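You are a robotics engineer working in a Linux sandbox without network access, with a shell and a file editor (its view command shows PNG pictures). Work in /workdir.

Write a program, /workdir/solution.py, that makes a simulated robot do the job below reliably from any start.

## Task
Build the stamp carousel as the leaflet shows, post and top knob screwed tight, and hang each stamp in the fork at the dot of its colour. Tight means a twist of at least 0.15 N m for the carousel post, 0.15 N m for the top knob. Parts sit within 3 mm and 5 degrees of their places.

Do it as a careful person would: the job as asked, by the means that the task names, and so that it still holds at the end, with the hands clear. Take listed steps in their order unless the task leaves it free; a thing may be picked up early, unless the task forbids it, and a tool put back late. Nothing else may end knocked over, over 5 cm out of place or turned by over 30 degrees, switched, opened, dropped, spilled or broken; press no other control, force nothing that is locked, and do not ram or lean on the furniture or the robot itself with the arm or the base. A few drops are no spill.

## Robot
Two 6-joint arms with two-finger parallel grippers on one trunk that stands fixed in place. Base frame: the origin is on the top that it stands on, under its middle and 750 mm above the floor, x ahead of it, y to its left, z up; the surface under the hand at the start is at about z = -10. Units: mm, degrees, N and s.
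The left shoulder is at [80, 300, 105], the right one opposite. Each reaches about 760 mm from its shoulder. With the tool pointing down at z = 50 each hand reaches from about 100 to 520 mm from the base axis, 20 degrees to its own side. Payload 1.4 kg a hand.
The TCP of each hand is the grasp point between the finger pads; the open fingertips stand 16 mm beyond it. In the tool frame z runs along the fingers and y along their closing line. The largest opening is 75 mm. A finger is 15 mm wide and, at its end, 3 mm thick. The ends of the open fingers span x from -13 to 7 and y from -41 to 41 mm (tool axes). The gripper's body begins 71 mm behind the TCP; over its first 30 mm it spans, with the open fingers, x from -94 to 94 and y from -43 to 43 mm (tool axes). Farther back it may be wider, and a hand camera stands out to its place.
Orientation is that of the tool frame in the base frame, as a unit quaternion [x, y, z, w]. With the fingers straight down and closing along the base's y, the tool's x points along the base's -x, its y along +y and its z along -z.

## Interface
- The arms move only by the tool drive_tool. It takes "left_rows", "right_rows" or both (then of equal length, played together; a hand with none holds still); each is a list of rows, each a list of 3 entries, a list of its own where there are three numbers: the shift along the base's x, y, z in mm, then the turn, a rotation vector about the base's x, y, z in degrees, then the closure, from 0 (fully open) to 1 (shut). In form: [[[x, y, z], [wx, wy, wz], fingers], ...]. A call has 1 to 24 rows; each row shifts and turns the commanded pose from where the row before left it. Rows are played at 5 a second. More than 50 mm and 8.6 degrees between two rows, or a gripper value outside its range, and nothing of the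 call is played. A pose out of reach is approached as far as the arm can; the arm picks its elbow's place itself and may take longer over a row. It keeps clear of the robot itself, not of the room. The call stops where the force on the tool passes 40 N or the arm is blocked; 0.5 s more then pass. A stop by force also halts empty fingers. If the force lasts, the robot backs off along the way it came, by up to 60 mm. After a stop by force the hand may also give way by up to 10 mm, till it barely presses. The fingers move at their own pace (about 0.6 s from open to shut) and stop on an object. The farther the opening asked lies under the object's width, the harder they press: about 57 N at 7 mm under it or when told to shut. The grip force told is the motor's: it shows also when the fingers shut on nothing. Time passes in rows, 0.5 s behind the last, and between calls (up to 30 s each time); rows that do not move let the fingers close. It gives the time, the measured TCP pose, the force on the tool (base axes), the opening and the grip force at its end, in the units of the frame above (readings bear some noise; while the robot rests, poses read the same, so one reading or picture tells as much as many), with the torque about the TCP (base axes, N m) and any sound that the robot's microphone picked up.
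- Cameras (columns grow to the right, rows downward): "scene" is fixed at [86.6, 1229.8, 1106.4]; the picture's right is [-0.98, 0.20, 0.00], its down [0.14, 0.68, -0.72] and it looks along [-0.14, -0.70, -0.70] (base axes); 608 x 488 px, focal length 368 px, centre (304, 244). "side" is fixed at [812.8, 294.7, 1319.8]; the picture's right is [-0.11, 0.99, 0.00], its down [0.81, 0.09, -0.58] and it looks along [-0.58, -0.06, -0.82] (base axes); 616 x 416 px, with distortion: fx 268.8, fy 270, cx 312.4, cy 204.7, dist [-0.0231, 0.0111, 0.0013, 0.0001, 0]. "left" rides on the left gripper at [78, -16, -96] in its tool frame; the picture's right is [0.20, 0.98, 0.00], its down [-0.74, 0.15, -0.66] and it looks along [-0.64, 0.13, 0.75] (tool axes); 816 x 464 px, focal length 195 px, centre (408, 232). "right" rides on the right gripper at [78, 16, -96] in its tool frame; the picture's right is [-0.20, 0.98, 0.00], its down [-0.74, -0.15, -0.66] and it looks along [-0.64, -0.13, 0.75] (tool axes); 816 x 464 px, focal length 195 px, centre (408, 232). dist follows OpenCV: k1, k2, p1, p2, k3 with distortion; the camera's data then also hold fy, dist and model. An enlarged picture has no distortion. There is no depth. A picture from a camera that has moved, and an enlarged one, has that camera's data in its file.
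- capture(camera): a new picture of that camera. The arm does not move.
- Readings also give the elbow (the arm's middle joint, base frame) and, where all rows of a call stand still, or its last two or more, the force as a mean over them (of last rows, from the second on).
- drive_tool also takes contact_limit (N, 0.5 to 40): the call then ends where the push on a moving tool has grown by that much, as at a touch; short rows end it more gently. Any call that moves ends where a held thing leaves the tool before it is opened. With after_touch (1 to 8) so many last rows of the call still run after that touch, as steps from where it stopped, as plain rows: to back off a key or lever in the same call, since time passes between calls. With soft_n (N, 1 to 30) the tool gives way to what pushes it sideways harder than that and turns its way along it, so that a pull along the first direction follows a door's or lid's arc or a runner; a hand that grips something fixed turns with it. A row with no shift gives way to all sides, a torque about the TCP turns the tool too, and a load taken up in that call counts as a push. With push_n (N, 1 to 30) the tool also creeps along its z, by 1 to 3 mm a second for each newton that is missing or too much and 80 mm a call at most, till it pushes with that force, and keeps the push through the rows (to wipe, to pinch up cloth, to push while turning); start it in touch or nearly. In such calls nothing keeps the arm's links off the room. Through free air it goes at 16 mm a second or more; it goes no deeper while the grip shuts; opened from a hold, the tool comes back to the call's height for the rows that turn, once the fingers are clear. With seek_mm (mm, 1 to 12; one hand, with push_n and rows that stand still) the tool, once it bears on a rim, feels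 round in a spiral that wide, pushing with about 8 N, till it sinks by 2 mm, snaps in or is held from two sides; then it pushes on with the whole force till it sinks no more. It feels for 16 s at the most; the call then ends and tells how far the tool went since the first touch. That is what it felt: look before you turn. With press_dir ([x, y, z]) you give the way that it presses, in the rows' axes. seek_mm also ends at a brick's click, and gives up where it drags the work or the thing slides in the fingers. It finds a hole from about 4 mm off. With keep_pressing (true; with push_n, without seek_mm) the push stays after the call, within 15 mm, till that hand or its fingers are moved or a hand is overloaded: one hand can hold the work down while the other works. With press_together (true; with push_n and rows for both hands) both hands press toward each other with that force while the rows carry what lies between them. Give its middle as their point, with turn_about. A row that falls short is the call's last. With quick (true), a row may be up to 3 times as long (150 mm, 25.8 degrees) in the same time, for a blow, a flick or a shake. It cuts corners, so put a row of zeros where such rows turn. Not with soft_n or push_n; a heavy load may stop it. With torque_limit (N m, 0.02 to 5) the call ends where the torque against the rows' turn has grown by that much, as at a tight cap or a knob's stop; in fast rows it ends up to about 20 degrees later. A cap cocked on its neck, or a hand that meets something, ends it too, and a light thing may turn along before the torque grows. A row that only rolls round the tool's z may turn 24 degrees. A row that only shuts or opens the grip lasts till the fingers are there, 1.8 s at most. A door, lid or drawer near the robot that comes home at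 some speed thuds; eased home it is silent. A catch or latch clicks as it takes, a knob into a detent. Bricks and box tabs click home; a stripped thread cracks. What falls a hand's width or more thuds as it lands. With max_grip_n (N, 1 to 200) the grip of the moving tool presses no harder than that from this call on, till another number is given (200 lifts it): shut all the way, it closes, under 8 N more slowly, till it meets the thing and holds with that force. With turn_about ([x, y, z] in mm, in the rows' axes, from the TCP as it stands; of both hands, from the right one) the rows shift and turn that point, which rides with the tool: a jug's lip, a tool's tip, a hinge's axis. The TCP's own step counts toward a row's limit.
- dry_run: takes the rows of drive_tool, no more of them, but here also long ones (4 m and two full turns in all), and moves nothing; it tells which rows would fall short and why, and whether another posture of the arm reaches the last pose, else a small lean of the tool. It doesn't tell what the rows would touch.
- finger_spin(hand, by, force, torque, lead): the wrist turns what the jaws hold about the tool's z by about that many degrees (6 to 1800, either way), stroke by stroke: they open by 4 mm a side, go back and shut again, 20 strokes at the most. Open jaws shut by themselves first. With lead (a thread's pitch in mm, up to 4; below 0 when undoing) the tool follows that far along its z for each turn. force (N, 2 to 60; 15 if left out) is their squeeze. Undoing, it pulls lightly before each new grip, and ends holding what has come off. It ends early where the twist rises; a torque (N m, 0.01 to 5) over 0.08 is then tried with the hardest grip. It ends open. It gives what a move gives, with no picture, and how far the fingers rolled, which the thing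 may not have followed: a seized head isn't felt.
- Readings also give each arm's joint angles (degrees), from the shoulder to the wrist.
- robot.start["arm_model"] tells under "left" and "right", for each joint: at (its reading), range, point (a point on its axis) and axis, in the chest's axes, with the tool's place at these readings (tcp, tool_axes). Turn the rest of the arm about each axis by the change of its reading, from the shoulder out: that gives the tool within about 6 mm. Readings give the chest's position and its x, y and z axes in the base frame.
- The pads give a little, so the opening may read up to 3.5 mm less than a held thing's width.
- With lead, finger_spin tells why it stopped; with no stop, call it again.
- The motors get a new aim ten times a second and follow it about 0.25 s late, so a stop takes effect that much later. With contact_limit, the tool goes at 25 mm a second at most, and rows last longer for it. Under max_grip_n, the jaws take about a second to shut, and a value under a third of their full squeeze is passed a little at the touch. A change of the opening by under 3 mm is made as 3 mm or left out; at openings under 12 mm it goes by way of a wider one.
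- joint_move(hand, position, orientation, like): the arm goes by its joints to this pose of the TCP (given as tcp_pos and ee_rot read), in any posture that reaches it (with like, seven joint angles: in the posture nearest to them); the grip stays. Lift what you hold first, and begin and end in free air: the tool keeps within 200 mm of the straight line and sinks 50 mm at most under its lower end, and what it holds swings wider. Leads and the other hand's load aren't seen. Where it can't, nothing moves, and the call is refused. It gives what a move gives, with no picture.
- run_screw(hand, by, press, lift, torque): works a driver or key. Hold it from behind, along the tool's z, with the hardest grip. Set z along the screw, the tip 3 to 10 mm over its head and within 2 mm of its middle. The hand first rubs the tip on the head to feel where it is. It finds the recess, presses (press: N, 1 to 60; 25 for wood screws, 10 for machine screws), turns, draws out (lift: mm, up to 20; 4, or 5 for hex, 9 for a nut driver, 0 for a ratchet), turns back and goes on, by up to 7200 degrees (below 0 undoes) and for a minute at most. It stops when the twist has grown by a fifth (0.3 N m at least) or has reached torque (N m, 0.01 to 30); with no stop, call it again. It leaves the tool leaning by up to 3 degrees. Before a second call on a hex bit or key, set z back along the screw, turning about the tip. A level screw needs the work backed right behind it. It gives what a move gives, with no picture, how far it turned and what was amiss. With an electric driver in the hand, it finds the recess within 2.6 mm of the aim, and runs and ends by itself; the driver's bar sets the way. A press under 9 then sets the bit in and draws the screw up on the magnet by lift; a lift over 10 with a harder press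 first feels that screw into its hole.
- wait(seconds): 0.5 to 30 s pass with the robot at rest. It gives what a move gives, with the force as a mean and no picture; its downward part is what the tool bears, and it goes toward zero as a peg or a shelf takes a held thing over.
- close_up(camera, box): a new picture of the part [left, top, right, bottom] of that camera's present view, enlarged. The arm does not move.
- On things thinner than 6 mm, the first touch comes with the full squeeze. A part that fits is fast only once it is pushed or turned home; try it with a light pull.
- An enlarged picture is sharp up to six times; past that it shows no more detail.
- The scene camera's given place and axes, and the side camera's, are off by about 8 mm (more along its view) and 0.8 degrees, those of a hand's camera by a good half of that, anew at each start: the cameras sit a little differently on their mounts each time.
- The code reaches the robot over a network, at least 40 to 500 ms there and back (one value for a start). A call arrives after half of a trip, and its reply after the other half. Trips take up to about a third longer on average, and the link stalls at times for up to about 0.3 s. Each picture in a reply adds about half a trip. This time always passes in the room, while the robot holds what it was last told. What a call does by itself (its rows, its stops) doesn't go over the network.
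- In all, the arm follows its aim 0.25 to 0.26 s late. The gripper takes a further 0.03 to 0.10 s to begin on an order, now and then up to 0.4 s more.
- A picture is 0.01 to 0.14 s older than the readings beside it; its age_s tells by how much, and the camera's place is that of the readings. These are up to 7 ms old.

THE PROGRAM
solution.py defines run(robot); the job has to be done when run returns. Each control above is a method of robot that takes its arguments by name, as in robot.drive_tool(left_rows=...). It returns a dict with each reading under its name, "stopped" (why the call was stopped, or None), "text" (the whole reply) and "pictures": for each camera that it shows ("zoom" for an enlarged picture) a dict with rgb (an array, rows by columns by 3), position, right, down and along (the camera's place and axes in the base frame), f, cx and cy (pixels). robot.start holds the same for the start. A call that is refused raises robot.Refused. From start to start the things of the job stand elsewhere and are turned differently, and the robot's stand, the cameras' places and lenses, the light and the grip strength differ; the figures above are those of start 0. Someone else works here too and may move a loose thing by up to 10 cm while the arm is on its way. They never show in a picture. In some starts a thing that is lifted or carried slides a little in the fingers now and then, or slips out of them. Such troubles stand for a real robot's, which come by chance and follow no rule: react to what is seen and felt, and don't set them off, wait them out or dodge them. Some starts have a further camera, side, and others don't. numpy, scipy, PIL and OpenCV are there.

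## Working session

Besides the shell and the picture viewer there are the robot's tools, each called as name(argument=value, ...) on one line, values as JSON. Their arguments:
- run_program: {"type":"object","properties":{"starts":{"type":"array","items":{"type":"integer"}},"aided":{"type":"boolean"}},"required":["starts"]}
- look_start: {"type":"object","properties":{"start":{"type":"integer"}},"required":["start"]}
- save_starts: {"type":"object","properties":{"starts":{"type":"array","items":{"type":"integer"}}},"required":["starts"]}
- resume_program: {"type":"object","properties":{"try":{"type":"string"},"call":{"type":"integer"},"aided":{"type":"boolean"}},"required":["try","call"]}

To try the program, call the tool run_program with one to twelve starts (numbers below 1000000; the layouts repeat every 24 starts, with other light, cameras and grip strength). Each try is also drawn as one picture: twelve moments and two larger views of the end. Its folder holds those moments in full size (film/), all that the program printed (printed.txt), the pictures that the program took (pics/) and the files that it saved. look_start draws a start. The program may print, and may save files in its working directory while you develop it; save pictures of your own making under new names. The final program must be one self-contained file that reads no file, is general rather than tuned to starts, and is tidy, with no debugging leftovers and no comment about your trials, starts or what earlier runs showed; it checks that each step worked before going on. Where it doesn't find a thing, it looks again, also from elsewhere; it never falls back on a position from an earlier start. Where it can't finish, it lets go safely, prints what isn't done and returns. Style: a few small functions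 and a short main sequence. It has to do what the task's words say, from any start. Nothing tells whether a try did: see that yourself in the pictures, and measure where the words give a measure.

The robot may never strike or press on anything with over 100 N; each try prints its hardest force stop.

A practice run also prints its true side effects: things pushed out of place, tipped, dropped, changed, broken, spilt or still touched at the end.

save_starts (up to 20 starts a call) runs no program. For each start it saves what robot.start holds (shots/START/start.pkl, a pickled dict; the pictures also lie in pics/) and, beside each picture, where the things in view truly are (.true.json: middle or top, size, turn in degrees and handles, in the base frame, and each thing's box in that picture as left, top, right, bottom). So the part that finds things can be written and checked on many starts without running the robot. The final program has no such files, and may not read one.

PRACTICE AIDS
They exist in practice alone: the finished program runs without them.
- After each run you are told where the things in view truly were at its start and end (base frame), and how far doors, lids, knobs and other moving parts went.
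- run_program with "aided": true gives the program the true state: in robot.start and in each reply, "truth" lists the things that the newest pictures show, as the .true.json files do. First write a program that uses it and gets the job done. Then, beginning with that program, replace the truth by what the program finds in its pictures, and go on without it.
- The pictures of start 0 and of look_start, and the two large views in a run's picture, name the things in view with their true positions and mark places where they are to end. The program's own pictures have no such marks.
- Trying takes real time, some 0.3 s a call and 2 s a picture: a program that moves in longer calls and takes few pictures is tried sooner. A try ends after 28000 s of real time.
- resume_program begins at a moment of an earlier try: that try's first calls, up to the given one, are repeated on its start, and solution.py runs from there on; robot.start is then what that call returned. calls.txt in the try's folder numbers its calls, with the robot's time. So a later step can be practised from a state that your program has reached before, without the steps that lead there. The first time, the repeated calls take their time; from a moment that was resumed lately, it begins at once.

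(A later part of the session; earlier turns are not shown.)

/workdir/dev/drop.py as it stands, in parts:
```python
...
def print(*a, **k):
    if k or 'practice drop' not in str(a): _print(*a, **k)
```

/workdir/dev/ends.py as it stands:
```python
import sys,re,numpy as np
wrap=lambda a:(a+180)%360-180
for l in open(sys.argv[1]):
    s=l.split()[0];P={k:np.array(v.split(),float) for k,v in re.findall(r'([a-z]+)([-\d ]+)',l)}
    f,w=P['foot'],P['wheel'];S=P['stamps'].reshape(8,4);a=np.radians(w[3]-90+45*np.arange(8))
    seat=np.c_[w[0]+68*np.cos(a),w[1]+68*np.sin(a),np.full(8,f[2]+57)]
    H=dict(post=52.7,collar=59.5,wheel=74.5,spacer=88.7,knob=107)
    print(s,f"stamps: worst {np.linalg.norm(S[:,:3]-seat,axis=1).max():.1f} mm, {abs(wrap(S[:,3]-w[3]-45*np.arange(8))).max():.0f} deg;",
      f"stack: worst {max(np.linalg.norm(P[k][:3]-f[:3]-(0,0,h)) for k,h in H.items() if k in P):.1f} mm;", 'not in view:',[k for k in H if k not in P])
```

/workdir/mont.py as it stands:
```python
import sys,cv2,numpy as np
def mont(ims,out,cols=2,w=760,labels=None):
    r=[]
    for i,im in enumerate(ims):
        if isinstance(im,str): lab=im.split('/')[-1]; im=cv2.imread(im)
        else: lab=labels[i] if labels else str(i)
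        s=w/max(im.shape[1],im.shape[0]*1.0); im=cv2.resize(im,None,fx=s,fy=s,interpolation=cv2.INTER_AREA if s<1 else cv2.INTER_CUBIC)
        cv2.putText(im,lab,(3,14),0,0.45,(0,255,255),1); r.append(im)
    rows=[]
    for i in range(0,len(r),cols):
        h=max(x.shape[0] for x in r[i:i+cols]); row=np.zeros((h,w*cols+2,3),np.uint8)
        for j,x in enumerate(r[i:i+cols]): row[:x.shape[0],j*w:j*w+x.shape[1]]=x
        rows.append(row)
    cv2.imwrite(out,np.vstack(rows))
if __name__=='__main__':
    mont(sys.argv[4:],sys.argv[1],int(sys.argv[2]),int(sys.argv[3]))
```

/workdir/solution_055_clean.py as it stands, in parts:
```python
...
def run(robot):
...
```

run_program(starts=[378,379,380,381,382,383,384,385,386,387,388,389])

```text
start 378: the program ran to its end; ended at 2038 s after 740 calls; force stops 0; side effects: none; picture: runs/055_start378/film.png
truly, at the start (base frame, mm): carousel foot middle [398.0, 145.0, 7.0], turned -131.0 degrees; brass collar middle [422.0, 338.0, 7.0], turned -135.0 degrees; red urgent stamp middle [218.0, -42.0, 31.0], turned -135.0 degrees; blue copy stamp middle [229.0, 54.0, 31.0], turned -135.0 degrees; green paid stamp middle [228.0, -125.0, 28.0], turned 25.0 degrees; yellow draft stamp middle [279.0, 113.0, 23.0], turned -132.0 degrees; purple filed stamp middle [175.0, 0.0, 31.0], turned -135.0 degrees; white sent stamp middle [396.0, -9.0, 23.0], turned -65.0 degrees; orange void stamp middle [80.0, 27.0, 29.0], turned -116.0 degrees; black checked stamp middle [344.0, 51.0, 23.0], turned 140.0 degrees; stamp wheel middle [584.0, 315.0, 11.0], turned -135.0 degrees; carousel post middle [568.0, 178.0, 52.0], turned -135.0 degrees; top knob middle [410.0, 546.0, 6.0], turned -3.0 degrees;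 carousel parts board middle [553.0, 320.0, 3.0], turned -135.0 degrees; stamp board middle [224.0, 6.0, -3.0], turned -135.0 degrees; carousel leaflet middle [617.0, -8.0, 126.0], turned -135.0 degrees
truly, at the end (base frame, mm): carousel foot middle [398.0, 146.0, 7.0], turned -132.0 degrees; brass collar middle [398.0, 146.0, 67.0], turned -170.0 degrees; red urgent stamp middle [391.0, 214.0, 64.0], turned -174.0 degrees; blue copy stamp middle [346.0, 188.0, 64.0], turned -129.0 degrees; green paid stamp middle [330.0, 138.0, 64.0], turned -85.0 degrees; yellow draft stamp middle [355.0, 92.0, 64.0], turned -40.0 degrees; purple filed stamp middle [404.0, 78.0, 64.0], turned 6.0 degrees; white sent stamp middle [450.0, 103.0, 64.0], turned 52.0 degrees; orange void stamp middle [465.0, 152.0, 64.0], turned 95.0 degrees; black checked stamp middle [440.0, 197.0, 64.0], turned 142.0 degrees; stamp wheel middle [398.0, 145.0, 82.0], turned -174.0 degrees; nylon spacer middle [398.0, 145.0, 96.0], turned -108.0 degrees; carousel post middle [398.0, 146.0, 60.0], turned -151.0 degrees; top knob middle [398.0, 146.0, 114.0], turned -83.0 degrees; carousel parts board middle [553.0, 320.0, 3.0], turned -135.0 degrees; stamp board middle [224.0, 6.0, -3.0], turned -135.0 degrees
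The post is tightened with 0.26 N m.
The knob is tightened with 0.55 N m.
The carousel is built and all stamps hang.

start 379: the program ran to its end; ended at 2451 s after 931 calls; force stops 0; side effects: none; picture: runs/055_start379/film.png
truly, at the start (base frame, mm): carousel foot middle [258.0, -25.0, 5.0], turned 123.0 degrees; brass collar middle [165.0, 161.0, 4.0], turned -92.0 degrees; red urgent stamp middle [322.0, -300.0, 21.0], turned 4.0 degrees; blue copy stamp middle [266.0, -187.0, 29.0], turned -27.0 degrees; green paid stamp middle [367.0, -248.0, 29.0], turned -85.0 degrees; yellow draft stamp middle [181.0, -187.0, 29.0], turned -85.0 degrees; purple filed stamp middle [247.0, -258.0, 29.0], turned -85.0 degrees; white sent stamp middle [384.0, -145.0, 29.0], turned 77.0 degrees; orange void stamp middle [207.0, -347.0, 2.0], turned -161.0 degrees; black checked stamp middle [325.0, -153.0, 29.0], turned 21.0 degrees; stamp wheel middle [299.0, 255.0, 8.0], turned -92.0 degrees; carousel post middle [382.0, 144.0, 49.0], turned -92.0 degrees; top knob middle [150.0, 328.0, 11.0], turned 127.0 degrees; carousel parts board middle [273.0, 237.0, 0.0], turned -92.0 degrees; stamp board middle [274.0, -217.0, -5.0], turned -85.0 degrees; carousel leaflet middle [536.0, 28.0, 123.0], turned -93.0 degrees
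truly, at the end (base frame, mm): carousel foot middle [258.0, -26.0, 5.0], turned 123.0 degrees; brass collar middle [259.0, -26.0, 64.0], turned -36.0 degrees; red urgent stamp middle [212.0, 24.0, 62.0], turned -137.0 degrees; blue copy stamp middle [190.0, -23.0, 62.0], turned -92.0 degrees; green paid stamp middle [208.0, -72.0, 62.0], turned -48.0 degrees; yellow draft stamp middle [255.0, -93.0, 62.0], turned -2.0 degrees; purple filed stamp middle [303.0, -75.0, 62.0], turned 42.0 degrees; white sent stamp middle [325.0, -27.0, 62.0], turned 87.0 degrees; orange void stamp middle [307.0, 21.0, 62.0], turned 133.0 degrees; black checked stamp middle [260.0, 42.0, 62.0], turned 179.0 degrees; stamp wheel middle [258.0, -25.0, 79.0], turned -137.0 degrees; nylon spacer middle [258.0, -25.0, 94.0], turned -83.0 degrees; carousel post middle [258.0, -26.0, 58.0], turned -122.0 degrees; top knob middle [258.0, -26.0, 112.0], turned 110.0 degrees; carousel parts board middle [272.0, 237.0, 0.0], turned -92.0 degrees; stamp board middle [274.0, -217.0, -5.0], turned -85.0 degrees
The post is tightened with 0.29 N m.
The knob is tightened with 0.57 N m.
Setback with the purple stamp: the purple stamp does not sit right
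The carousel is built and all stamps hang.

start 380: the program ran to its end; ended at 2195 s after 836 calls; force stops 0; side effects: none; picture: runs/055_start380/film.png
truly, at the start (base frame, mm): carousel foot middle [304.0, 177.0, 13.0], turned 140.0 degrees; brass collar middle [384.0, 295.0, 13.0], turned 73.0 degrees; red urgent stamp middle [163.0, -37.0, 37.0], turned -10.0 degrees; blue copy stamp middle [182.0, 78.0, 37.0], turned -137.0 degrees; green paid stamp middle [207.0, -62.0, 37.0], turned -137.0 degrees; yellow draft stamp middle [141.0, 122.0, 37.0], turned -137.0 degrees; purple filed stamp middle [85.0, -45.0, 10.0], turned -21.0 degrees; white sent stamp middle [298.0, 24.0, 35.0], turned -172.0 degrees; orange void stamp middle [-46.0, 160.0, 29.0], turned -24.0 degrees; black checked stamp middle [250.0, 117.0, 16.0], turned -12.0 degrees; stamp wheel middle [536.0, 307.0, 17.0], turned -136.0 degrees; nylon spacer middle [457.0, 509.0, 4.0], turned -118.0 degrees; carousel post middle [518.0, 170.0, 58.0], turned -136.0 degrees; top knob middle [503.0, 447.0, 20.0], turned -127.0 degrees; carousel parts board middle [505.0, 313.0, 9.0], turned -136.0 degrees; carousel leaflet middle [531.0, -29.0, 132.0], turned -139.0 degrees
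truly, at the end (base frame, mm): carousel foot middle [304.0, 177.0, 13.0], turned 140.0 degrees; brass collar middle [304.0, 177.0, 73.0], turned 50.0 degrees; red urgent stamp middle [273.0, 237.0, 70.0], turned -154.0 degrees; blue copy stamp middle [239.0, 198.0, 70.0], turned -109.0 degrees; green paid stamp middle [244.0, 148.0, 70.0], turned -62.0 degrees; yellow draft stamp middle [283.0, 112.0, 70.0], turned -18.0 degrees; purple filed stamp middle [335.0, 117.0, 70.0], turned 28.0 degrees; white sent stamp middle [368.0, 157.0, 70.0], turned 72.0 degrees; orange void stamp middle [364.0, 207.0, 70.0], turned 117.0 degrees; black checked stamp middle [325.0, 241.0, 70.0], turned 162.0 degrees; stamp wheel middle [304.0, 177.0, 88.0], turned -153.0 degrees; nylon spacer middle [304.0, 178.0, 102.0], turned -89.0 degrees; carousel post middle [304.0, 177.0, 66.0], turned -138.0 degrees; top knob middle [304.0, 177.0, 120.0], turned -143.0 degrees; carousel parts board middle [505.0, 313.0, 9.0], turned -136.0 degrees; carousel leaflet middle [531.0, -29.0, 132.0], turned -139.0 degrees
Setback with the post: stopped in row 6 (left hand): the held thing left the tool; the commanded pose is now the measured one
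The post is tightened with 0.29 N m.
The knob is tightened with 0.62 N m.
The carousel is built and all stamps hang.

start 381: the program ran to its end; ended at 2056 s after 724 calls; force stops 0; side effects: none; picture: runs/055_start381/film.png
truly, at the start (base frame, mm): carousel foot middle [383.0, 155.0, 8.0], turned -128.0 degrees; brass collar middle [426.0, 265.0, -1.0], turned 16.0 degrees; red urgent stamp middle [197.0, -118.0, 5.0], turned 157.0 degrees; blue copy stamp middle [325.0, 60.0, 24.0], turned -140.0 degrees; green paid stamp middle [263.0, -121.0, 32.0], turned -147.0 degrees; yellow draft stamp middle [222.0, 43.0, 32.0], turned -51.0 degrees; purple filed stamp middle [196.0, -9.0, 32.0], turned -137.0 degrees; white sent stamp middle [397.0, 7.0, 24.0], turned 163.0 degrees; orange void stamp middle [156.0, 36.0, 32.0], turned -137.0 degrees; black checked stamp middle [293.0, -1.0, 32.0], turned -137.0 degrees; stamp wheel middle [617.0, 288.0, 11.0], turned -137.0 degrees; nylon spacer middle [481.0, 487.0, -1.0], turned -33.0 degrees; carousel post middle [596.0, 152.0, 53.0], turned -137.0 degrees; top knob middle [598.0, 452.0, 14.0], turned 130.0 degrees; carousel parts board middle [587.0, 295.0, 3.0], turned -137.0 degrees; stamp board middle [244.0, -5.0, -2.0], turned -137.0 degrees
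truly, at the end (base frame, mm): carousel foot middle [382.0, 155.0, 8.0], turned -128.0 degrees; brass collar middle [383.0, 155.0, 67.0], turned -3.0 degrees; red urgent stamp middle [357.0, 219.0, 65.0], turned -159.0 degrees; blue copy stamp middle [319.0, 182.0, 65.0], turned -113.0 degrees; green paid stamp middle [320.0, 130.0, 65.0], turned -67.0 degrees; yellow draft stamp middle [356.0, 93.0, 65.0], turned -22.0 degrees; purple filed stamp middle [408.0, 92.0, 65.0], turned 22.0 degrees; white sent stamp middle [445.0, 130.0, 65.0], turned 67.0 degrees; orange void stamp middle [445.0, 182.0, 65.0], turned 113.0 degrees; black checked stamp middle [409.0, 218.0, 65.0], turned 156.0 degrees; stamp wheel middle [383.0, 156.0, 82.0], turned -158.0 degrees; nylon spacer middle [382.0, 155.0, 97.0], turned -90.0 degrees; carousel post middle [382.0, 155.0, 61.0], turned -152.0 degrees; top knob middle [382.0, 155.0, 115.0], turned 85.0 degrees; stamp board middle [244.0, -5.0, -2.0], turned -137.0 degrees; carousel parts board middle [586.0, 294.0, 3.0], turned -138.0 degrees
The post is tightened with 0.28 N m.
The knob is tightened with 0.76 N m.
The carousel is built and all stamps hang.

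start 382: the program ran to its end; ended at 2544 s after 798 calls; force stops 0; side effects: none; picture: runs/055_start382/film.png
truly, at the start (base frame, mm): carousel foot middle [425.0, 148.0, 13.0], turned 130.0 degrees; brass collar middle [490.0, 236.0, 9.0], turned -115.0 degrees; red urgent stamp middle [232.0, -39.0, 37.0], turned -139.0 degrees; blue copy stamp middle [303.0, 123.0, 29.0], turned 40.0 degrees; green paid stamp middle [223.0, -146.0, 10.0], turned -33.0 degrees; yellow draft stamp middle [220.0, 83.0, 37.0], turned 23.0 degrees; purple filed stamp middle [173.0, -21.0, 37.0], turned 62.0 degrees; white sent stamp middle [317.0, -28.0, 37.0], turned 172.0 degrees; orange void stamp middle [55.0, 120.0, 29.0], turned -34.0 degrees; black checked stamp middle [346.0, 68.0, 29.0], turned -176.0 degrees; stamp wheel middle [631.0, 286.0, 16.0], turned -139.0 degrees; nylon spacer middle [491.0, 496.0, 3.0], turned 64.0 degrees; carousel post middle [605.0, 150.0, 57.0], turned -139.0 degrees; top knob middle [548.0, 380.0, 19.0], turned 133.0 degrees; carousel parts board middle [600.0, 294.0, 8.0], turned -139.0 degrees; stamp board middle [241.0, 9.0, 3.0], turned -139.0 degrees
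truly, at the end (base frame, mm): carousel foot middle [426.0, 150.0, 13.0], turned 127.0 degrees; brass collar middle [426.0, 150.0, 72.0], turned -39.0 degrees; red urgent stamp middle [394.0, 211.0, 70.0], turned -153.0 degrees; blue copy stamp middle [361.0, 170.0, 70.0], turned -109.0 degrees; green paid stamp middle [366.0, 119.0, 70.0], turned -62.0 degrees; yellow draft stamp middle [406.0, 86.0, 70.0], turned -15.0 degrees; purple filed stamp middle [457.0, 90.0, 70.0], turned 28.0 degrees; white sent stamp middle [490.0, 130.0, 70.0], turned 73.0 degrees; orange void stamp middle [485.0, 181.0, 70.0], turned 117.0 degrees; black checked stamp middle [445.0, 214.0, 70.0], turned 163.0 degrees; stamp wheel middle [425.0, 150.0, 87.0], turned -152.0 degrees; nylon spacer middle [426.0, 150.0, 101.0], turned 8.0 degrees; carousel post middle [426.0, 150.0, 65.0], turned -156.0 degrees; top knob middle [426.0, 150.0, 120.0], turned 100.0 degrees; stamp board middle [241.0, 9.0, 3.0], turned -139.0 degrees; carousel parts board middle [600.0, 293.0, 8.0], turned -139.0 degrees
The post is tightened with 0.30 N m.
The knob is tightened with 0.48 N m.
The carousel is built and all stamps hang.

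start 383: the program ran to its end; ended at 2158 s after 796 calls; force stops 0; side effects: none; picture: runs/055_start383/film.png
truly, at the start (base frame, mm): carousel foot middle [324.0, -96.0, 8.0], turned -92.0 degrees; red urgent stamp middle [385.0, -404.0, 32.0], turned -177.0 degrees; blue copy stamp middle [333.0, -309.0, 32.0], turned -88.0 degrees; green paid stamp middle [455.0, -382.0, 32.0], turned -88.0 degrees; yellow draft stamp middle [273.0, -311.0, 32.0], turned -88.0 degrees; purple filed stamp middle [335.0, -385.0, 32.0], turned -88.0 degrees; white sent stamp middle [453.0, -306.0, 32.0], turned -88.0 degrees; orange void stamp middle [232.0, -458.0, 6.0], turned 131.0 degrees; black checked stamp middle [341.0, -216.0, 24.0], turned 168.0 degrees; stamp wheel middle [342.0, 135.0, 11.0], turned -84.0 degrees; carousel post middle [438.0, 37.0, 53.0], turned -84.0 degrees; top knob middle [48.0, 126.0, 6.0], turned -82.0 degrees; stamp board middle [364.0, -346.0, -2.0], turned -88.0 degrees; carousel parts board middle [318.0, 115.0, 3.0], turned -84.0 degrees; carousel leaflet middle [609.0, -105.0, 126.0], turned -86.0 degrees
truly, at the end (base frame, mm): carousel foot middle [323.0, -96.0, 8.0], turned -92.0 degrees; brass collar middle [324.0, -95.0, 67.0], turned -27.0 degrees; red urgent stamp middle [259.0, -77.0, 65.0], turned -107.0 degrees; blue copy stamp middle [263.0, -129.0, 65.0], turned -61.0 degrees; green paid stamp middle [305.0, -161.0, 65.0], turned -17.0 degrees; yellow draft stamp middle [357.0, -154.0, 65.0], turned 30.0 degrees; purple filed stamp middle [389.0, -113.0, 65.0], turned 74.0 degrees; white sent stamp middle [383.0, -61.0, 65.0], turned 120.0 degrees; orange void stamp middle [341.0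, -31.0, 65.0], turned 165.0 degrees; black checked stamp middle [291.0, -37.0, 65.0], turned -151.0 degrees; stamp wheel middle [324.0, -95.0, 82.0], turned -106.0 degrees; nylon spacer middle [323.0, -96.0, 97.0], turned 177.0 degrees; carousel post middle [323.0, -96.0, 61.0], turned -100.0 degrees; top knob middle [323.0, -96.0, 115.0], turned -162.0 degrees; stamp board middle [364.0, -346.0, -2.0], turned -88.0 degrees; carousel parts board middle [317.0, 115.0, 3.0], turned -84.0 degrees
truly, parts that move: desktop drawer slides from 0 (shut) to 200 (open) mm: 200 at the start, 200 to 200 on the way, 200 at the end
The post is tightened with 0.28 N m.
Setback with the spacer: the spacer does not sit right
The knob is tightened with 0.56 N m.
The carousel is built and all stamps hang.

start 384: the program ran to its end; ended at 2072 s after 725 calls; force stops 0; side effects: none; picture: runs/055_start384/film.png
truly, at the start (base frame, mm): carousel foot middle [300.0, 230.0, 10.0], turned -134.0 degrees; brass collar middle [396.0, 276.0, 1.0], turned 67.0 degrees; red urgent stamp middle [132.0, -27.0, 31.0], turned -108.0 degrees; blue copy stamp middle [209.0, 176.0, 26.0], turned 16.0 degrees; green paid stamp middle [147.0, -95.0, 7.0], turned 121.0 degrees; yellow draft stamp middle [145.0, 152.0, 34.0], turned -140.0 degrees; purple filed stamp middle [126.0, 57.0, 34.0], turned -140.0 degrees; white sent stamp middle [284.0, 25.0, 34.0], turned -124.0 degrees; orange void stamp middle [73.0, 77.0, 34.0], turned -80.0 degrees; black checked stamp middle [280.0, 99.0, 26.0], turned -71.0 degrees; stamp wheel middle [558.0, 337.0, 13.0], turned -140.0 degrees; nylon spacer middle [423.0, 578.0, 1.0], turned -167.0 degrees; carousel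 post middle [517.0, 150.0, 4.0], turned 77.0 degrees; top knob middle [455.0, 474.0, 8.0], turned 128.0 degrees; carousel parts board middle [527.0, 346.0, 5.0], turned -140.0 degrees; carousel leaflet middle [522.0, -26.0, 128.0], turned -140.0 degrees
truly, at the end (base frame, mm): carousel foot middle [299.0, 230.0, 10.0], turned -135.0 degrees; brass collar middle [299.0, 230.0, 69.0], turned 61.0 degrees; red urgent stamp middle [289.0, 298.0, 67.0], turned -173.0 degrees; blue copy stamp middle [245.0, 270.0, 67.0], turned -128.0 degrees; green paid stamp middle [231.0, 221.0, 67.0], turned -82.0 degrees; yellow draft stamp middle [257.0, 176.0, 67.0], turned -37.0 degrees; purple filed stamp middle [308.0, 163.0, 67.0], turned 9.0 degrees; white sent stamp middle [353.0, 188.0, 67.0], turned 52.0 degrees; orange void stamp middle [366.0, 238.0, 67.0], turned 98.0 degrees; black checked stamp middle [340.0, 283.0, 67.0], turned 144.0 degrees; stamp wheel middle [299.0, 230.0, 84.0], turned -173.0 degrees; nylon spacer middle [299.0, 230.0, 99.0], turned 134.0 degrees; carousel post middle [299.0, 230.0, 63.0], turned -10.0 degrees; top knob middle [299.0, 230.0, 117.0], turned 96.0 degrees; carousel parts board middle [528.0, 345.0, 5.0], turned -140.0 degrees; carousel leaflet middle [522.0, -26.0, 128.0], turned -140.0 degrees
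The post is tightened with 0.29 N m.
The knob is tightened with 0.84 N m.
The carousel is built and all stamps hang.

start 385: the program ran to its end; ended at 2379 s after 885 calls; force stops 0; side effects: none; picture: runs/055_start385/film.png
truly, at the start (base frame, mm): carousel foot middle [357.0, -140.0, 4.0], turned -115.0 degrees; brass collar middle [341.0, 1.0, 4.0], turned -71.0 degrees; red urgent stamp middle [336.0, -393.0, 28.0], turned -90.0 degrees; blue copy stamp middle [325.0, -250.0, 20.0], turned -171.0 degrees; green paid stamp middle [396.0, -393.0, 28.0], turned -90.0 degrees; yellow draft stamp middle [216.0, -316.0, 28.0], turned -90.0 degrees; purple filed stamp middle [276.0, -393.0, 28.0], turned -90.0 degrees; white sent stamp middle [410.0, -262.0, 20.0], turned -18.0 degrees; orange void stamp middle [226.0, -454.0, 20.0], turned -13.0 degrees; black checked stamp middle [347.0, -342.0, 28.0], turned 19.0 degrees; stamp wheel middle [344.0, 118.0, 8.0], turned -90.0 degrees; nylon spacer middle [70.0, 120.0, -5.0], turned -112.0 degrees; carousel post middle [470.0, 61.0, 2.0], turned -21.0 degrees; top knob middle [122.0, 187.0, 3.0], turned -3.0 degrees; stamp board middle [306.0, -355.0, -6.0], turned -90.0 degrees; carousel parts board middle [318.0, 100.0, 0.0], turned -90.0 degrees
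truly, at the end (base frame, mm): carousel foot middle [357.0, -140.0, 4.0], turned -116.0 degrees; red urgent stamp middle [299.0, -104.0, 61.0], turned -122.0 degrees; blue copy stamp middle [292.0, -156.0, 61.0], turned -77.0 degrees; green paid stamp middle [321.0, -199.0, 61.0], turned -32.0 degrees; yellow draft stamp middle [372.0, -206.0, 61.0], turned 13.0 degrees; purple filed stamp middle [415.0, -175.0, 61.0], turned 58.0 degrees; white sent stamp middle [422.0, -125.0, 61.0], turned 105.0 degrees; orange void stamp middle [392.0, -83.0, 61.0], turned 149.0 degrees; black checked stamp middle [341.0, -75.0, 61.0], turned -168.0 degrees; stamp wheel middle [357.0, -140.0, 79.0], turned -122.0 degrees; nylon spacer middle [357.0, -140.0, 93.0], turned 176.0 degrees; carousel post middle [357.0, -140.0, 57.0], turned 53.0 degrees; top knob middle [357.0, -140.0, 111.0], turned 150.0 degrees; stamp board middle [306.0, -355.0, -6.0], turned -90.0 degrees; carousel parts board middle [318.0, 100.0, 0.0], turned -90.0 degrees; carousel leaflet middle [597.0, -146.0, 123.0], turned -90.0 degrees
The post is tightened with 0.28 N m.
Setback with the knob: the knob is not where it was
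The knob is tightened with 0.55 N m.
The carousel is built and all stamps hang.

start 386: the program ran to its end; ended at 2532 s after 891 calls; force stops 0; side effects: none; picture: runs/055_start386/film.png
truly, at the start (base frame, mm): carousel foot middle [408.0, -111.0, 11.0], turned 75.0 degrees; brass collar middle [408.0, -2.0, 3.0], turned 70.0 degrees; red urgent stamp middle [402.0, -340.0, 35.0], turned -86.0 degrees; blue copy stamp middle [346.0, -268.0, 35.0], turned -112.0 degrees; green paid stamp middle [462.0, -336.0, 35.0], turned -86.0 degrees; yellow draft stamp middle [277.0, -272.0, 35.0], turned -86.0 degrees; purple filed stamp middle [386.0, -414.0, 10.0], turned 46.0 degrees; white sent stamp middle [457.0, -260.0, 35.0], turned -86.0 degrees; orange void stamp middle [174.0, -396.0, 27.0], turned -151.0 degrees; black checked stamp middle [397.0, -264.0, 35.0], turned -86.0 degrees; stamp wheel middle [374.0, 170.0, 15.0], turned -86.0 degrees; carousel post middle [507.0, 32.0, 6.0], turned -20.0 degrees; top knob middle [167.0, 253.0, 10.0], turned 65.0 degrees; stamp board middle [369.0, -304.0, 1.0], turned -86.0 degrees; carousel parts board middle [349.0, 151.0, 7.0], turned -86.0 degrees; carousel leaflet middle [643.0, -50.0, 130.0], turned -87.0 degrees
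truly, at the end (base frame, mm): carousel foot middle [407.0, -111.0, 11.0], turned 74.0 degrees; red urgent stamp middle [340.0, -94.0, 68.0], turned -104.0 degrees; blue copy stamp middle [351.0, -146.0, 68.0], turned -59.0 degrees; green paid stamp middle [391.0, -177.0, 68.0], turned -15.0 degrees; yellow draft stamp middle [442.0, -168.0, 68.0], turned 32.0 degrees; purple filed stamp middle [473.0, -127.0, 68.0], turned 76.0 degrees; white sent stamp middle [465.0, -75.0, 68.0], turned 122.0 degrees; orange void stamp middle [424.0, -45.0, 68.0], turned 168.0 degrees; black checked stamp middle [372.0, -53.0, 68.0], turned -149.0 degrees; stamp wheel middle [407.0, -110.0, 86.0], turned -104.0 degrees; nylon spacer middle [407.0, -111.0, 100.0], turned -170.0 degrees; carousel post middle [407.0, -111.0, 64.0], turned -20.0 degrees; top knob middle [407.0, -111.0, 118.0], turned 3.0 degrees; stamp board middle [368.0, -304.0, 1.0], turned -86.0 degrees; carousel parts board middle [348.0, 151.0, 7.0], turned -86.0 degrees; carousel leaflet middle [643.0, -50.0, 130.0], turned -87.0 degrees
The post is tightened with 0.35 N m.
The knob is tightened with 0.46 N m.
The carousel is built and all stamps hang.

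start 387: the program ran to its end; ended at 2483 s after 853 calls; force stops 0; side effects: none; picture: runs/055_start387/film.png
truly, at the start (base frame, mm): carousel foot middle [395.0, 155.0, 11.0], turned 43.0 degrees; brass collar middle [455.0, 247.0, 3.0], turned -110.0 degrees; red urgent stamp middle [237.0, -94.0, 35.0], turned -125.0 degrees; blue copy stamp middle [284.0, 76.0, 32.0], turned -156.0 degrees; green paid stamp middle [285.0, -130.0, 35.0], turned -107.0 degrees; yellow draft stamp middle [209.0, 71.0, 35.0], turned -132.0 degrees; purple filed stamp middle [166.0, -61.0, 32.0], turned -164.0 degrees; white sent stamp middle [330.0, -64.0, 35.0], turned -55.0 degrees; orange void stamp middle [131.0, 54.0, 33.0], turned -21.0 degrees; black checked stamp middle [290.0, 13.0, 35.0], turned 57.0 degrees; stamp wheel middle [624.0, 292.0, 15.0], turned -134.0 degrees; nylon spacer middle [447.0, 499.0, 2.0], turned -162.0 degrees; carousel post middle [611.0, 154.0, 56.0], turned -134.0 degrees; top knob middle [403.0, 554.0, 10.0], turned -179.0 degrees; carousel parts board middle [593.0, 297.0, 7.0], turned -134.0 degrees; stamp board middle [251.0, -17.0, 1.0], turned -132.0 degrees
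truly, at the end (base frame, mm): carousel foot middle [395.0, 155.0, 11.0], turned 42.0 degrees; brass collar middle [395.0, 155.0, 71.0], turned -116.0 degrees; red urgent stamp middle [362.0, 214.0, 68.0], turned -151.0 degrees; blue copy stamp middle [329.0, 175.0, 68.0], turned -106.0 degrees; green paid stamp middle [335.0, 124.0, 68.0], turned -62.0 degrees; yellow draft stamp middle [374.0, 91.0, 68.0], turned -18.0 degrees; purple filed stamp middle [426.0, 96.0, 68.0], turned 28.0 degrees; white sent stamp middle [458.0, 136.0, 68.0], turned 74.0 degrees; orange void stamp middle [453.0, 188.0, 68.0], turned 119.0 degrees; black checked stamp middle [413.0, 220.0, 68.0], turned 165.0 degrees; stamp wheel middle [394.0, 156.0, 86.0], turned -152.0 degrees; nylon spacer middle [394.0, 156.0, 100.0], turned 157.0 degrees; carousel post middle [395.0, 155.0, 64.0], turned -135.0 degrees; top knob middle [395.0, 155.0, 118.0], turned 165.0 degrees; stamp board middle [251.0, -17.0, 1.0], turned -132.0 degrees; carousel parts board middle [593.0, 298.0, 7.0], turned -134.0 degrees
The post is tightened with 0.20 N m.
Setback with the collar: stopped in row 8 (left hand): the held thing left the tool; the commanded pose is now the measured one
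The knob is tightened with 0.51 N m.
The carousel is built and all stamps hang.

start 388: the program ran to its end; ended at 2153 s after 771 calls; force stops 0; side effects: none; picture: runs/055_start388/film.png
truly, at the start (base frame, mm): carousel foot middle [323.0, -141.0, 8.0], turned -111.0 degrees; brass collar middle [352.0, -17.0, 8.0], turned -43.0 degrees; red urgent stamp middle [351.0, -418.0, 32.0], turned -72.0 degrees; blue copy stamp middle [302.0, -331.0, 32.0], turned -92.0 degrees; green paid stamp middle [405.0, -420.0, 32.0], turned 67.0 degrees; yellow draft stamp middle [242.0, -329.0, 32.0], turned -92.0 degrees; purple filed stamp middle [300.0, -407.0, 32.0], turned -92.0 degrees; white sent stamp middle [422.0, -335.0, 32.0], turned -92.0 degrees; orange void stamp middle [170.0, -461.0, 24.0], turned 97.0 degrees; black checked stamp middle [323.0, -257.0, 24.0], turned 149.0 degrees; stamp wheel middle [384.0, 102.0, 12.0], turned -92.0 degrees; nylon spacer middle [127.0, 195.0, -1.0], turned 77.0 degrees; carousel post middle [466.0, -9.0, 53.0], turned -92.0 degrees; top knob middle [268.0, 104.0, 15.0], turned 1.0 degrees; stamp board middle [331.0, -370.0, -2.0], turned -92.0 degrees; carousel parts board middle [357.0, 85.0, 4.0], turned -92.0 degrees
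truly, at the end (base frame, mm): carousel foot middle [322.0, -141.0, 8.0], turned -111.0 degrees; brass collar middle [323.0, -141.0, 68.0], turned -58.0 degrees; red urgent stamp middle [257.0, -122.0, 66.0], turned -106.0 degrees; blue copy stamp middle [263.0, -173.0, 66.0], turned -60.0 degrees; green paid stamp middle [304.0, -205.0, 66.0], turned -15.0 degrees; yellow draft stamp middle [355.0, -199.0, 66.0], turned 29.0 degrees; purple filed stamp middle [387.0, -159.0, 66.0], turned 74.0 degrees; white sent stamp middle [381.0, -107.0, 66.0], turned 119.0 degrees; orange void stamp middle [340.0, -76.0, 66.0], turned 164.0 degrees; black checked stamp middle [289.0, -82.0, 66.0], turned -151.0 degrees; stamp wheel middle [322.0, -140.0, 83.0], turned -106.0 degrees; nylon spacer middle [322.0, -141.0, 97.0], turned -99.0 degrees; top knob middle [322.0, -141.0, 116.0], turned -30.0 degrees; stamp board middle [331.0, -370.0, -2.0], turned -92.0 degrees; carousel parts board middle [357.0, 85.0, 4.0], turned -92.0 degrees; carousel leaflet middle [617.0, -182.0, 127.0], turned -91.0 degrees
The post is tightened with 0.34 N m.
The knob is tightened with 0.43 N m.
The carousel is built and all stamps hang.

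start 389: the program ran to its end; ended at 3004 s after 1244 calls; force stops 0; side effects: none; picture: runs/055_start389/film.png
truly, at the start (base frame, mm): carousel foot middle [233.0, -124.0, 14.0], turned -91.0 degrees; red urgent stamp middle [277.0, -377.0, 38.0], turned -87.0 degrees; blue copy stamp middle [172.0, -230.0, 30.0], turned -114.0 degrees; green paid stamp middle [349.0, -406.0, 38.0], turned 67.0 degrees; yellow draft stamp middle [154.0, -307.0, 38.0], turned -87.0 degrees; purple filed stamp middle [225.0, -414.0, 38.0], turned 174.0 degrees; white sent stamp middle [312.0, -226.0, 30.0], turned -66.0 degrees; orange void stamp middle [49.0, -448.0, 30.0], turned -152.0 degrees; black checked stamp middle [233.0, -230.0, 30.0], turned 22.0 degrees; stamp wheel middle [260.0, 134.0, 17.0], turned -87.0 degrees; nylon spacer middle [113.0, 118.0, 13.0], turned -30.0 degrees; carousel post middle [351.0, 29.0, 59.0], turned -87.0 degrees; top knob middle [136.0, 172.0, 20.0], turned 74.0 degrees; stamp board middle [245.0, -341.0, 4.0], turned -87.0 degrees; carousel leaflet middle [513.0, -110.0, 133.0], turned -89.0 degrees; carousel parts board middle [235.0, 114.0, 9.0], turned -87.0 degrees
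truly, at the end (base frame, mm): carousel foot middle [232.0, -126.0, 14.0], turned -93.0 degrees; red urgent stamp middle [169.0, -102.0, 71.0], turned -111.0 degrees; blue copy stamp middle [171.0, -153.0, 71.0], turned -67.0 degrees; green paid stamp middle [208.0, -188.0, 71.0], turned -20.0 degrees; yellow draft stamp middle [259.0, -187.0, 71.0], turned 25.0 degrees; purple filed stamp middle [295.0, -149.0, 71.0], turned 69.0 degrees; white sent stamp middle [294.0, -98.0, 71.0], turned 114.0 degrees; orange void stamp middle [257.0, -62.0, 71.0], turned 159.0 degrees; black checked stamp middle [205.0, -64.0, 71.0], turned -156.0 degrees; stamp wheel middle [232.0, -125.0, 89.0], turned -111.0 degrees; nylon spacer middle [232.0, -126.0, 103.0], turned -93.0 degrees; carousel post middle [232.0, -126.0, 67.0], turned -90.0 degrees; top knob middle [232.0, -126.0, 121.0], turned -4.0 degrees; stamp board middle [245.0, -340.0, 4.0], turned -87.0 degrees; carousel parts board middle [235.0, 114.0, 9.0], turned -87.0 degrees; carousel leaflet middle [513.0, -110.0, 133.0], turned -89.0 degrees
The post is tightened with 0.26 N m.
The knob is tightened with 0.41 N m.
Setback with the yellow stamp: out of reach
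Setback with the yellow stamp: out of reach
Setback with the green stamp: no grasp within reach
Setback with the orange stamp: the orange stamp is not where it was
Setback with the purple stamp: the purple stamp is not where it was
The carousel is built and all stamps hang.
```

```bash
cd /workdir; ls runs/055_start389 | head; cat > /tmp/e55.txt <<'EOF'
378 foot 398 146 7 collar 398 146 67 stamps 391 214 64 -174 346 188 64 -129 330 138 64 -85 355 92 64 -40 404 78 64 6 450 103 64 52 465 152 64 95 440 197 64 142 wheel 398 145 82 -174 spacer 398 145 96 post 398 146 60 knob 398 146 114
379 foot 258 -26 5 collar 259 -26 64 stamps 212 24 62 -137 190 -23 62 -92 208 -72 62 -48 255 -93 62 -2 303 -75 62 42 325 -27 62 87 307 21 62 133 260 42 62 179 wheel 258 -25 79 -137 spacer 258 -25 94 post 258 -26 58 knob 258 -26 112
380 foot 304 177 13 collar 304 177 73 stamps 273 237 70 -154 239 198 70 -109 244 148 70 -62 283 112 70 -18 335 117 70 28 368 157 70 72 364 207 70 117 325 241 70 162 wheel 304 177 88 -153 spacer 304 178 102 post 304 177 66 knob 304 177 120
381 foot 382 155 8 collar 383 155 67 stamps 357 219 65 -159 319 182 65 -113 320 130 65 -67 356 93 65 -22 408 92 65 22 445 130 65 67 445 182 65 113 409 218 65 156 wheel 383 156 82 -158 spacer 382 155 97 post 382 155 61 knob 382 155 115
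382 foot 426 150 13 collar 426 150 72 stamps 394 211 70 -153 361 170 70 -109 366 119 70 -62 406 86 70 -15 457 90 70 28 490 130 70 73 485 181 70 117 445 214 70 163 wheel 425 150 87 -152 spacer 426 150 101 post 426 150 65 knob 426 150 120
383 foot 323 -96 8 collar 324 -95 67 stamps 259 -77 65 -107 263 -129 65 -61 305 -161 65 -17 357 -154 65 30 389 -113 65 74 383 -61 65 120 341 -31 65 165 291 -37 65 -151 wheel 324 -95 82 -106 spacer 323 -96 97 post 323 -96 61 knob 323 -96 115
384 foot 299 230 10 collar 299 230 69 stamps 289 298 67 -173 245 270 67 -128 231 221 67 -82 257 176 67 -37 308 163 67 9 353 188 67 52 366 238 67 98 340 283 67 144 wheel 299 230 84 -173 spacer 299 230 99 post 299 230 63 knob 299 230 117
385 foot 357 -140 4 stamps 299 -104 61 -122 292 -156 61 -77 321 -199 61 -32 372 -206 61 13 415 -175 61 58 422 -125 61 105 392 -83 61 149 341 -75 61 -168 wheel 357 -140 79 -122 spacer 357 -140 93 post 357 -140 57 knob 357 -140 111
386 foot 407 -111 11 stamps 340 -94 68 -104 351 -146 68 -59 391 -177 68 -15 442 -168 68 32 473 -127 68 76 465 -75 68 122 424 -45 68 168 372 -53 68 -149 wheel 407 -110 86 -104 spacer 407 -111 100 post 407 -111 64 knob 407 -111 118
387 foot 395 155 11 collar 395 155 71 stamps 362 214 68 -151 329 175 68 -106 335 124 68 -62 374 91 68 -18 426 96 68 28 458 136 68 74 453 188 68 119 413 220 68 165 wheel 394 156 86 -152 spacer 394 156 100 post 395 155 64 knob 395 155 118
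388 foot 322 -141 8 collar 323 -141 68 stamps 257 -122 66 -106 263 -173 66 -60 304 -205 66 -15 355 -199 66 29 387 -159 66 74 381 -107 66 119 340 -76 66 164 289 -82 66 -151 wheel 322 -140 83 -106 spacer 322 -141 97 knob 322 -141 116
389 foot 232 -126 14 stamps 169 -102 71 -111 171 -153 71 -67 208 -188 71 -20 259 -187 71 25 295 -149 71 69 294 -98 71 114 257 -62 71 159 205 -64 71 -156 wheel 232 -125 89 -111 spacer 232 -126 103 post 232 -126 67 knob 232 -126 121
EOF
python3 dev/ends.py /tmp/e55.txt; ls runs/055_start389/film
```

```text
calls.txt
film
film.png
pics
printed.txt
solution.py
378 stamps: worst 1.4 mm, 1 deg; stack: worst 1.1 mm; not in view: []
379 stamps: worst 1.4 mm, 1 deg; stack: worst 1.1 mm; not in view: []
380 stamps: worst 2.0 mm, 1 deg; stack: worst 1.0 mm; not in view: []
381 stamps: worst 1.5 mm, 1 deg; stack: worst 1.5 mm; not in view: []
382 stamps: worst 1.4 mm, 2 deg; stack: worst 1.1 mm; not in view: []
383 stamps: worst 2.2 mm, 1 deg; stack: worst 1.5 mm; not in view: []
384 stamps: worst 1.9 mm, 2 deg; stack: worst 0.5 mm; not in view: []
385 stamps: worst 1.4 mm, 2 deg; stack: worst 0.5 mm; not in view: ['collar']
386 stamps: worst 2.5 mm, 2 deg; stack: worst 1.1 mm; not in view: ['collar']
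387 stamps: worst 2.0 mm, 2 deg; stack: worst 1.5 mm; not in view: []
388 stamps: worst 1.8 mm, 1 deg; stack: worst 1.1 mm; not in view: ['post']
389 stamps: worst 1.5 mm, 1 deg; stack: worst 1.1 mm; not in view: ['collar']
00_0s.png
01_55s.png
02_123s.png
03_257s.png
04_422s.png
05_658s.png
06_1063s.png
07_1316s.png
08_1631s.png
09_2016s.png
10_2483s.png
11_3004s.png
```

View /workdir/runs/055_start389/film.png

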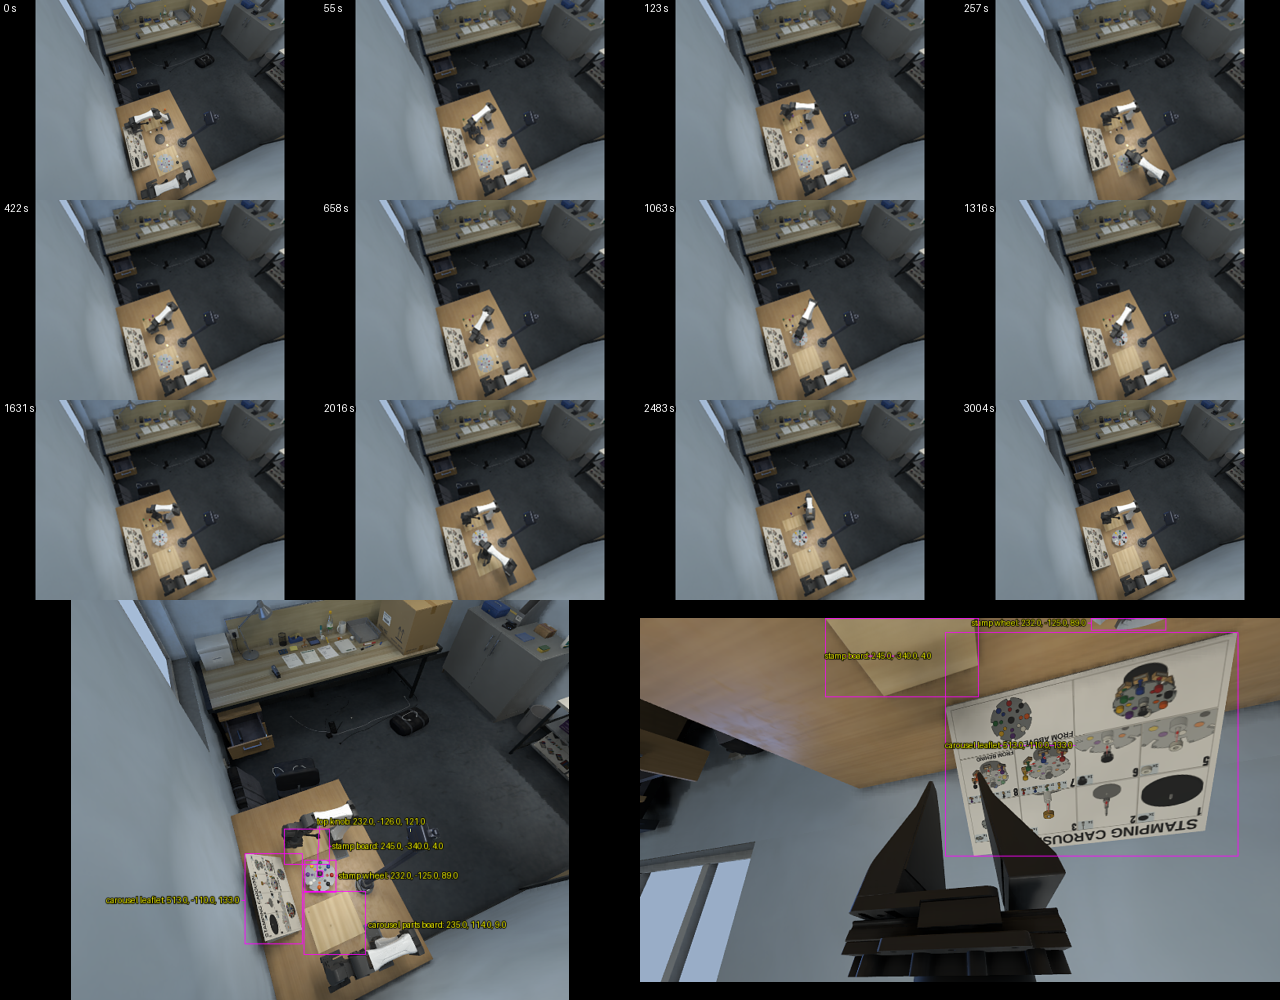

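```bash
cd /workdir; cat pv.py; head -5 runs/055_start389/calls.txt; for s in 379 383 385 389; do echo == $s; grep -n "capture" runs/055_start$s/calls.txt | awk -F: '{n=$1; if(n>p+25) printf "%d ", n; p=n} END{print ""}'; done; ls runs/055_start389/pics | wc -l;  ls runs/055_start389/pics | sed -n 100,104p
```

```text
"""pv.py cols width RUN:a-b[,c-d] ... -> /tmp/m.png from the program's own pictures"""
import sys,glob,os,cv2,numpy as np
from mont import mont
ims,labs=[],[]
for spec in sys.argv[3:]:
    run,rs=spec.split(':');P={int(os.path.basename(p).split('_')[0]):p for p in glob.glob(f'/workdir/runs/{run}/pics/*.png')}
    for r in rs.split(','):
        a,b=(list(map(int,r.split('-')))*2)[:2]
        for k in sorted(P):
            if a<=k<=b: ims.append((255*(cv2.imread(P[k])/255)**.7).astype(np.uint8));labs.append(f"{run.split('start')[1]}:{k}")
mont(ims,'/tmp/m.png',int(sys.argv[1]),int(sys.argv[2]),labs);print(len(ims))
1 1.1 s wait
2 1.9 s joint_move
3 4.0 s drive_tool
4 4.1 s capture
5 4.3 s close_up
== 379
792 
== 383
339 
== 385
375 
== 389
521 725 909 946 1061 1109 
898
089_zoom.png
092_zoom.json
092_zoom.png
094_zoom.json
094_zoom.png
```

```bash
cd /workdir; python3 pv.py 5 360 055_start379:775-800 055_start383:322-345 055_start385:368-374
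```

```text
14
```

View /tmp/m.png

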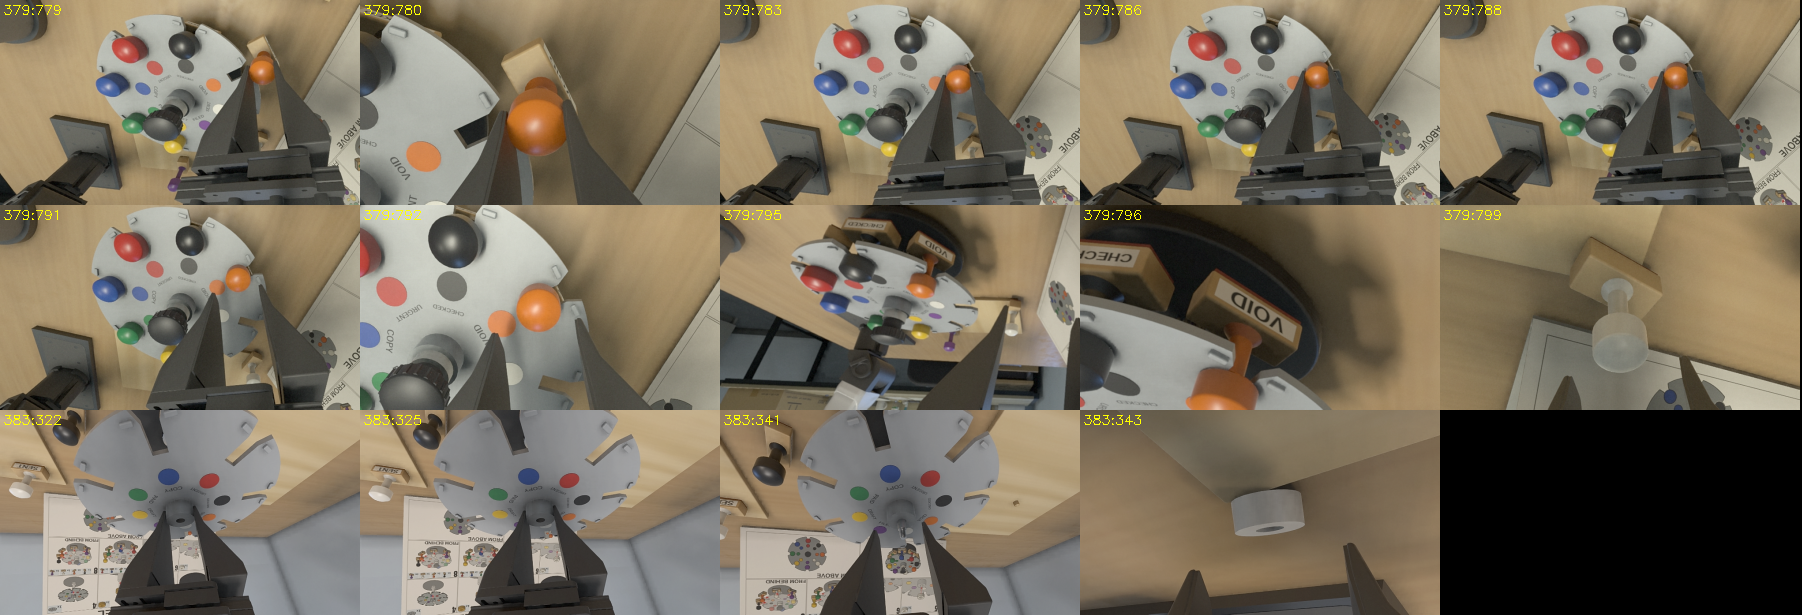

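```bash
cd /workdir; for s in 379 380 383 385 387 389; do echo -n "$s: "; ls runs/055_start$s/pics | grep -E "_(left|right).png" | sort -n | awk -F_ '{n=$1+0; if(n>p+25) printf "%d ", n; p=n} END{print ""}'; done; python3 - <<'EOF'
import glob,os,subprocess
specs=[]
for s,k in((379,6),(383,6),(385,3)):
    P=sorted((int(os.path.basename(p).split('_')[0]),p) for p in glob.glob(f'/workdir/runs/055_start{s}/pics/*.png'));last=0
    for i,(n,p) in enumerate(P):
        if 'zoom' not in p:
            if n>last+25:specs.append(f'055_start{s}:'+','.join(str(m) for m,_ in P[i-k:i+4-2*(s==385)]))
            last=n
print(specs);subprocess.run(['python3','pv.py','5','360',*specs])
EOF
```

```text
379: 857 
380: 165 
383: 385 
385: 427 
387: 292 
389: 576 785 972 1010 1127 1175 
25
['055_start379:841,844,847,849,852,853,857,859,861,862', '055_start383:355,357,358,361,380,381,385,387,389,390', '055_start385:416,417,420,427,429']
```

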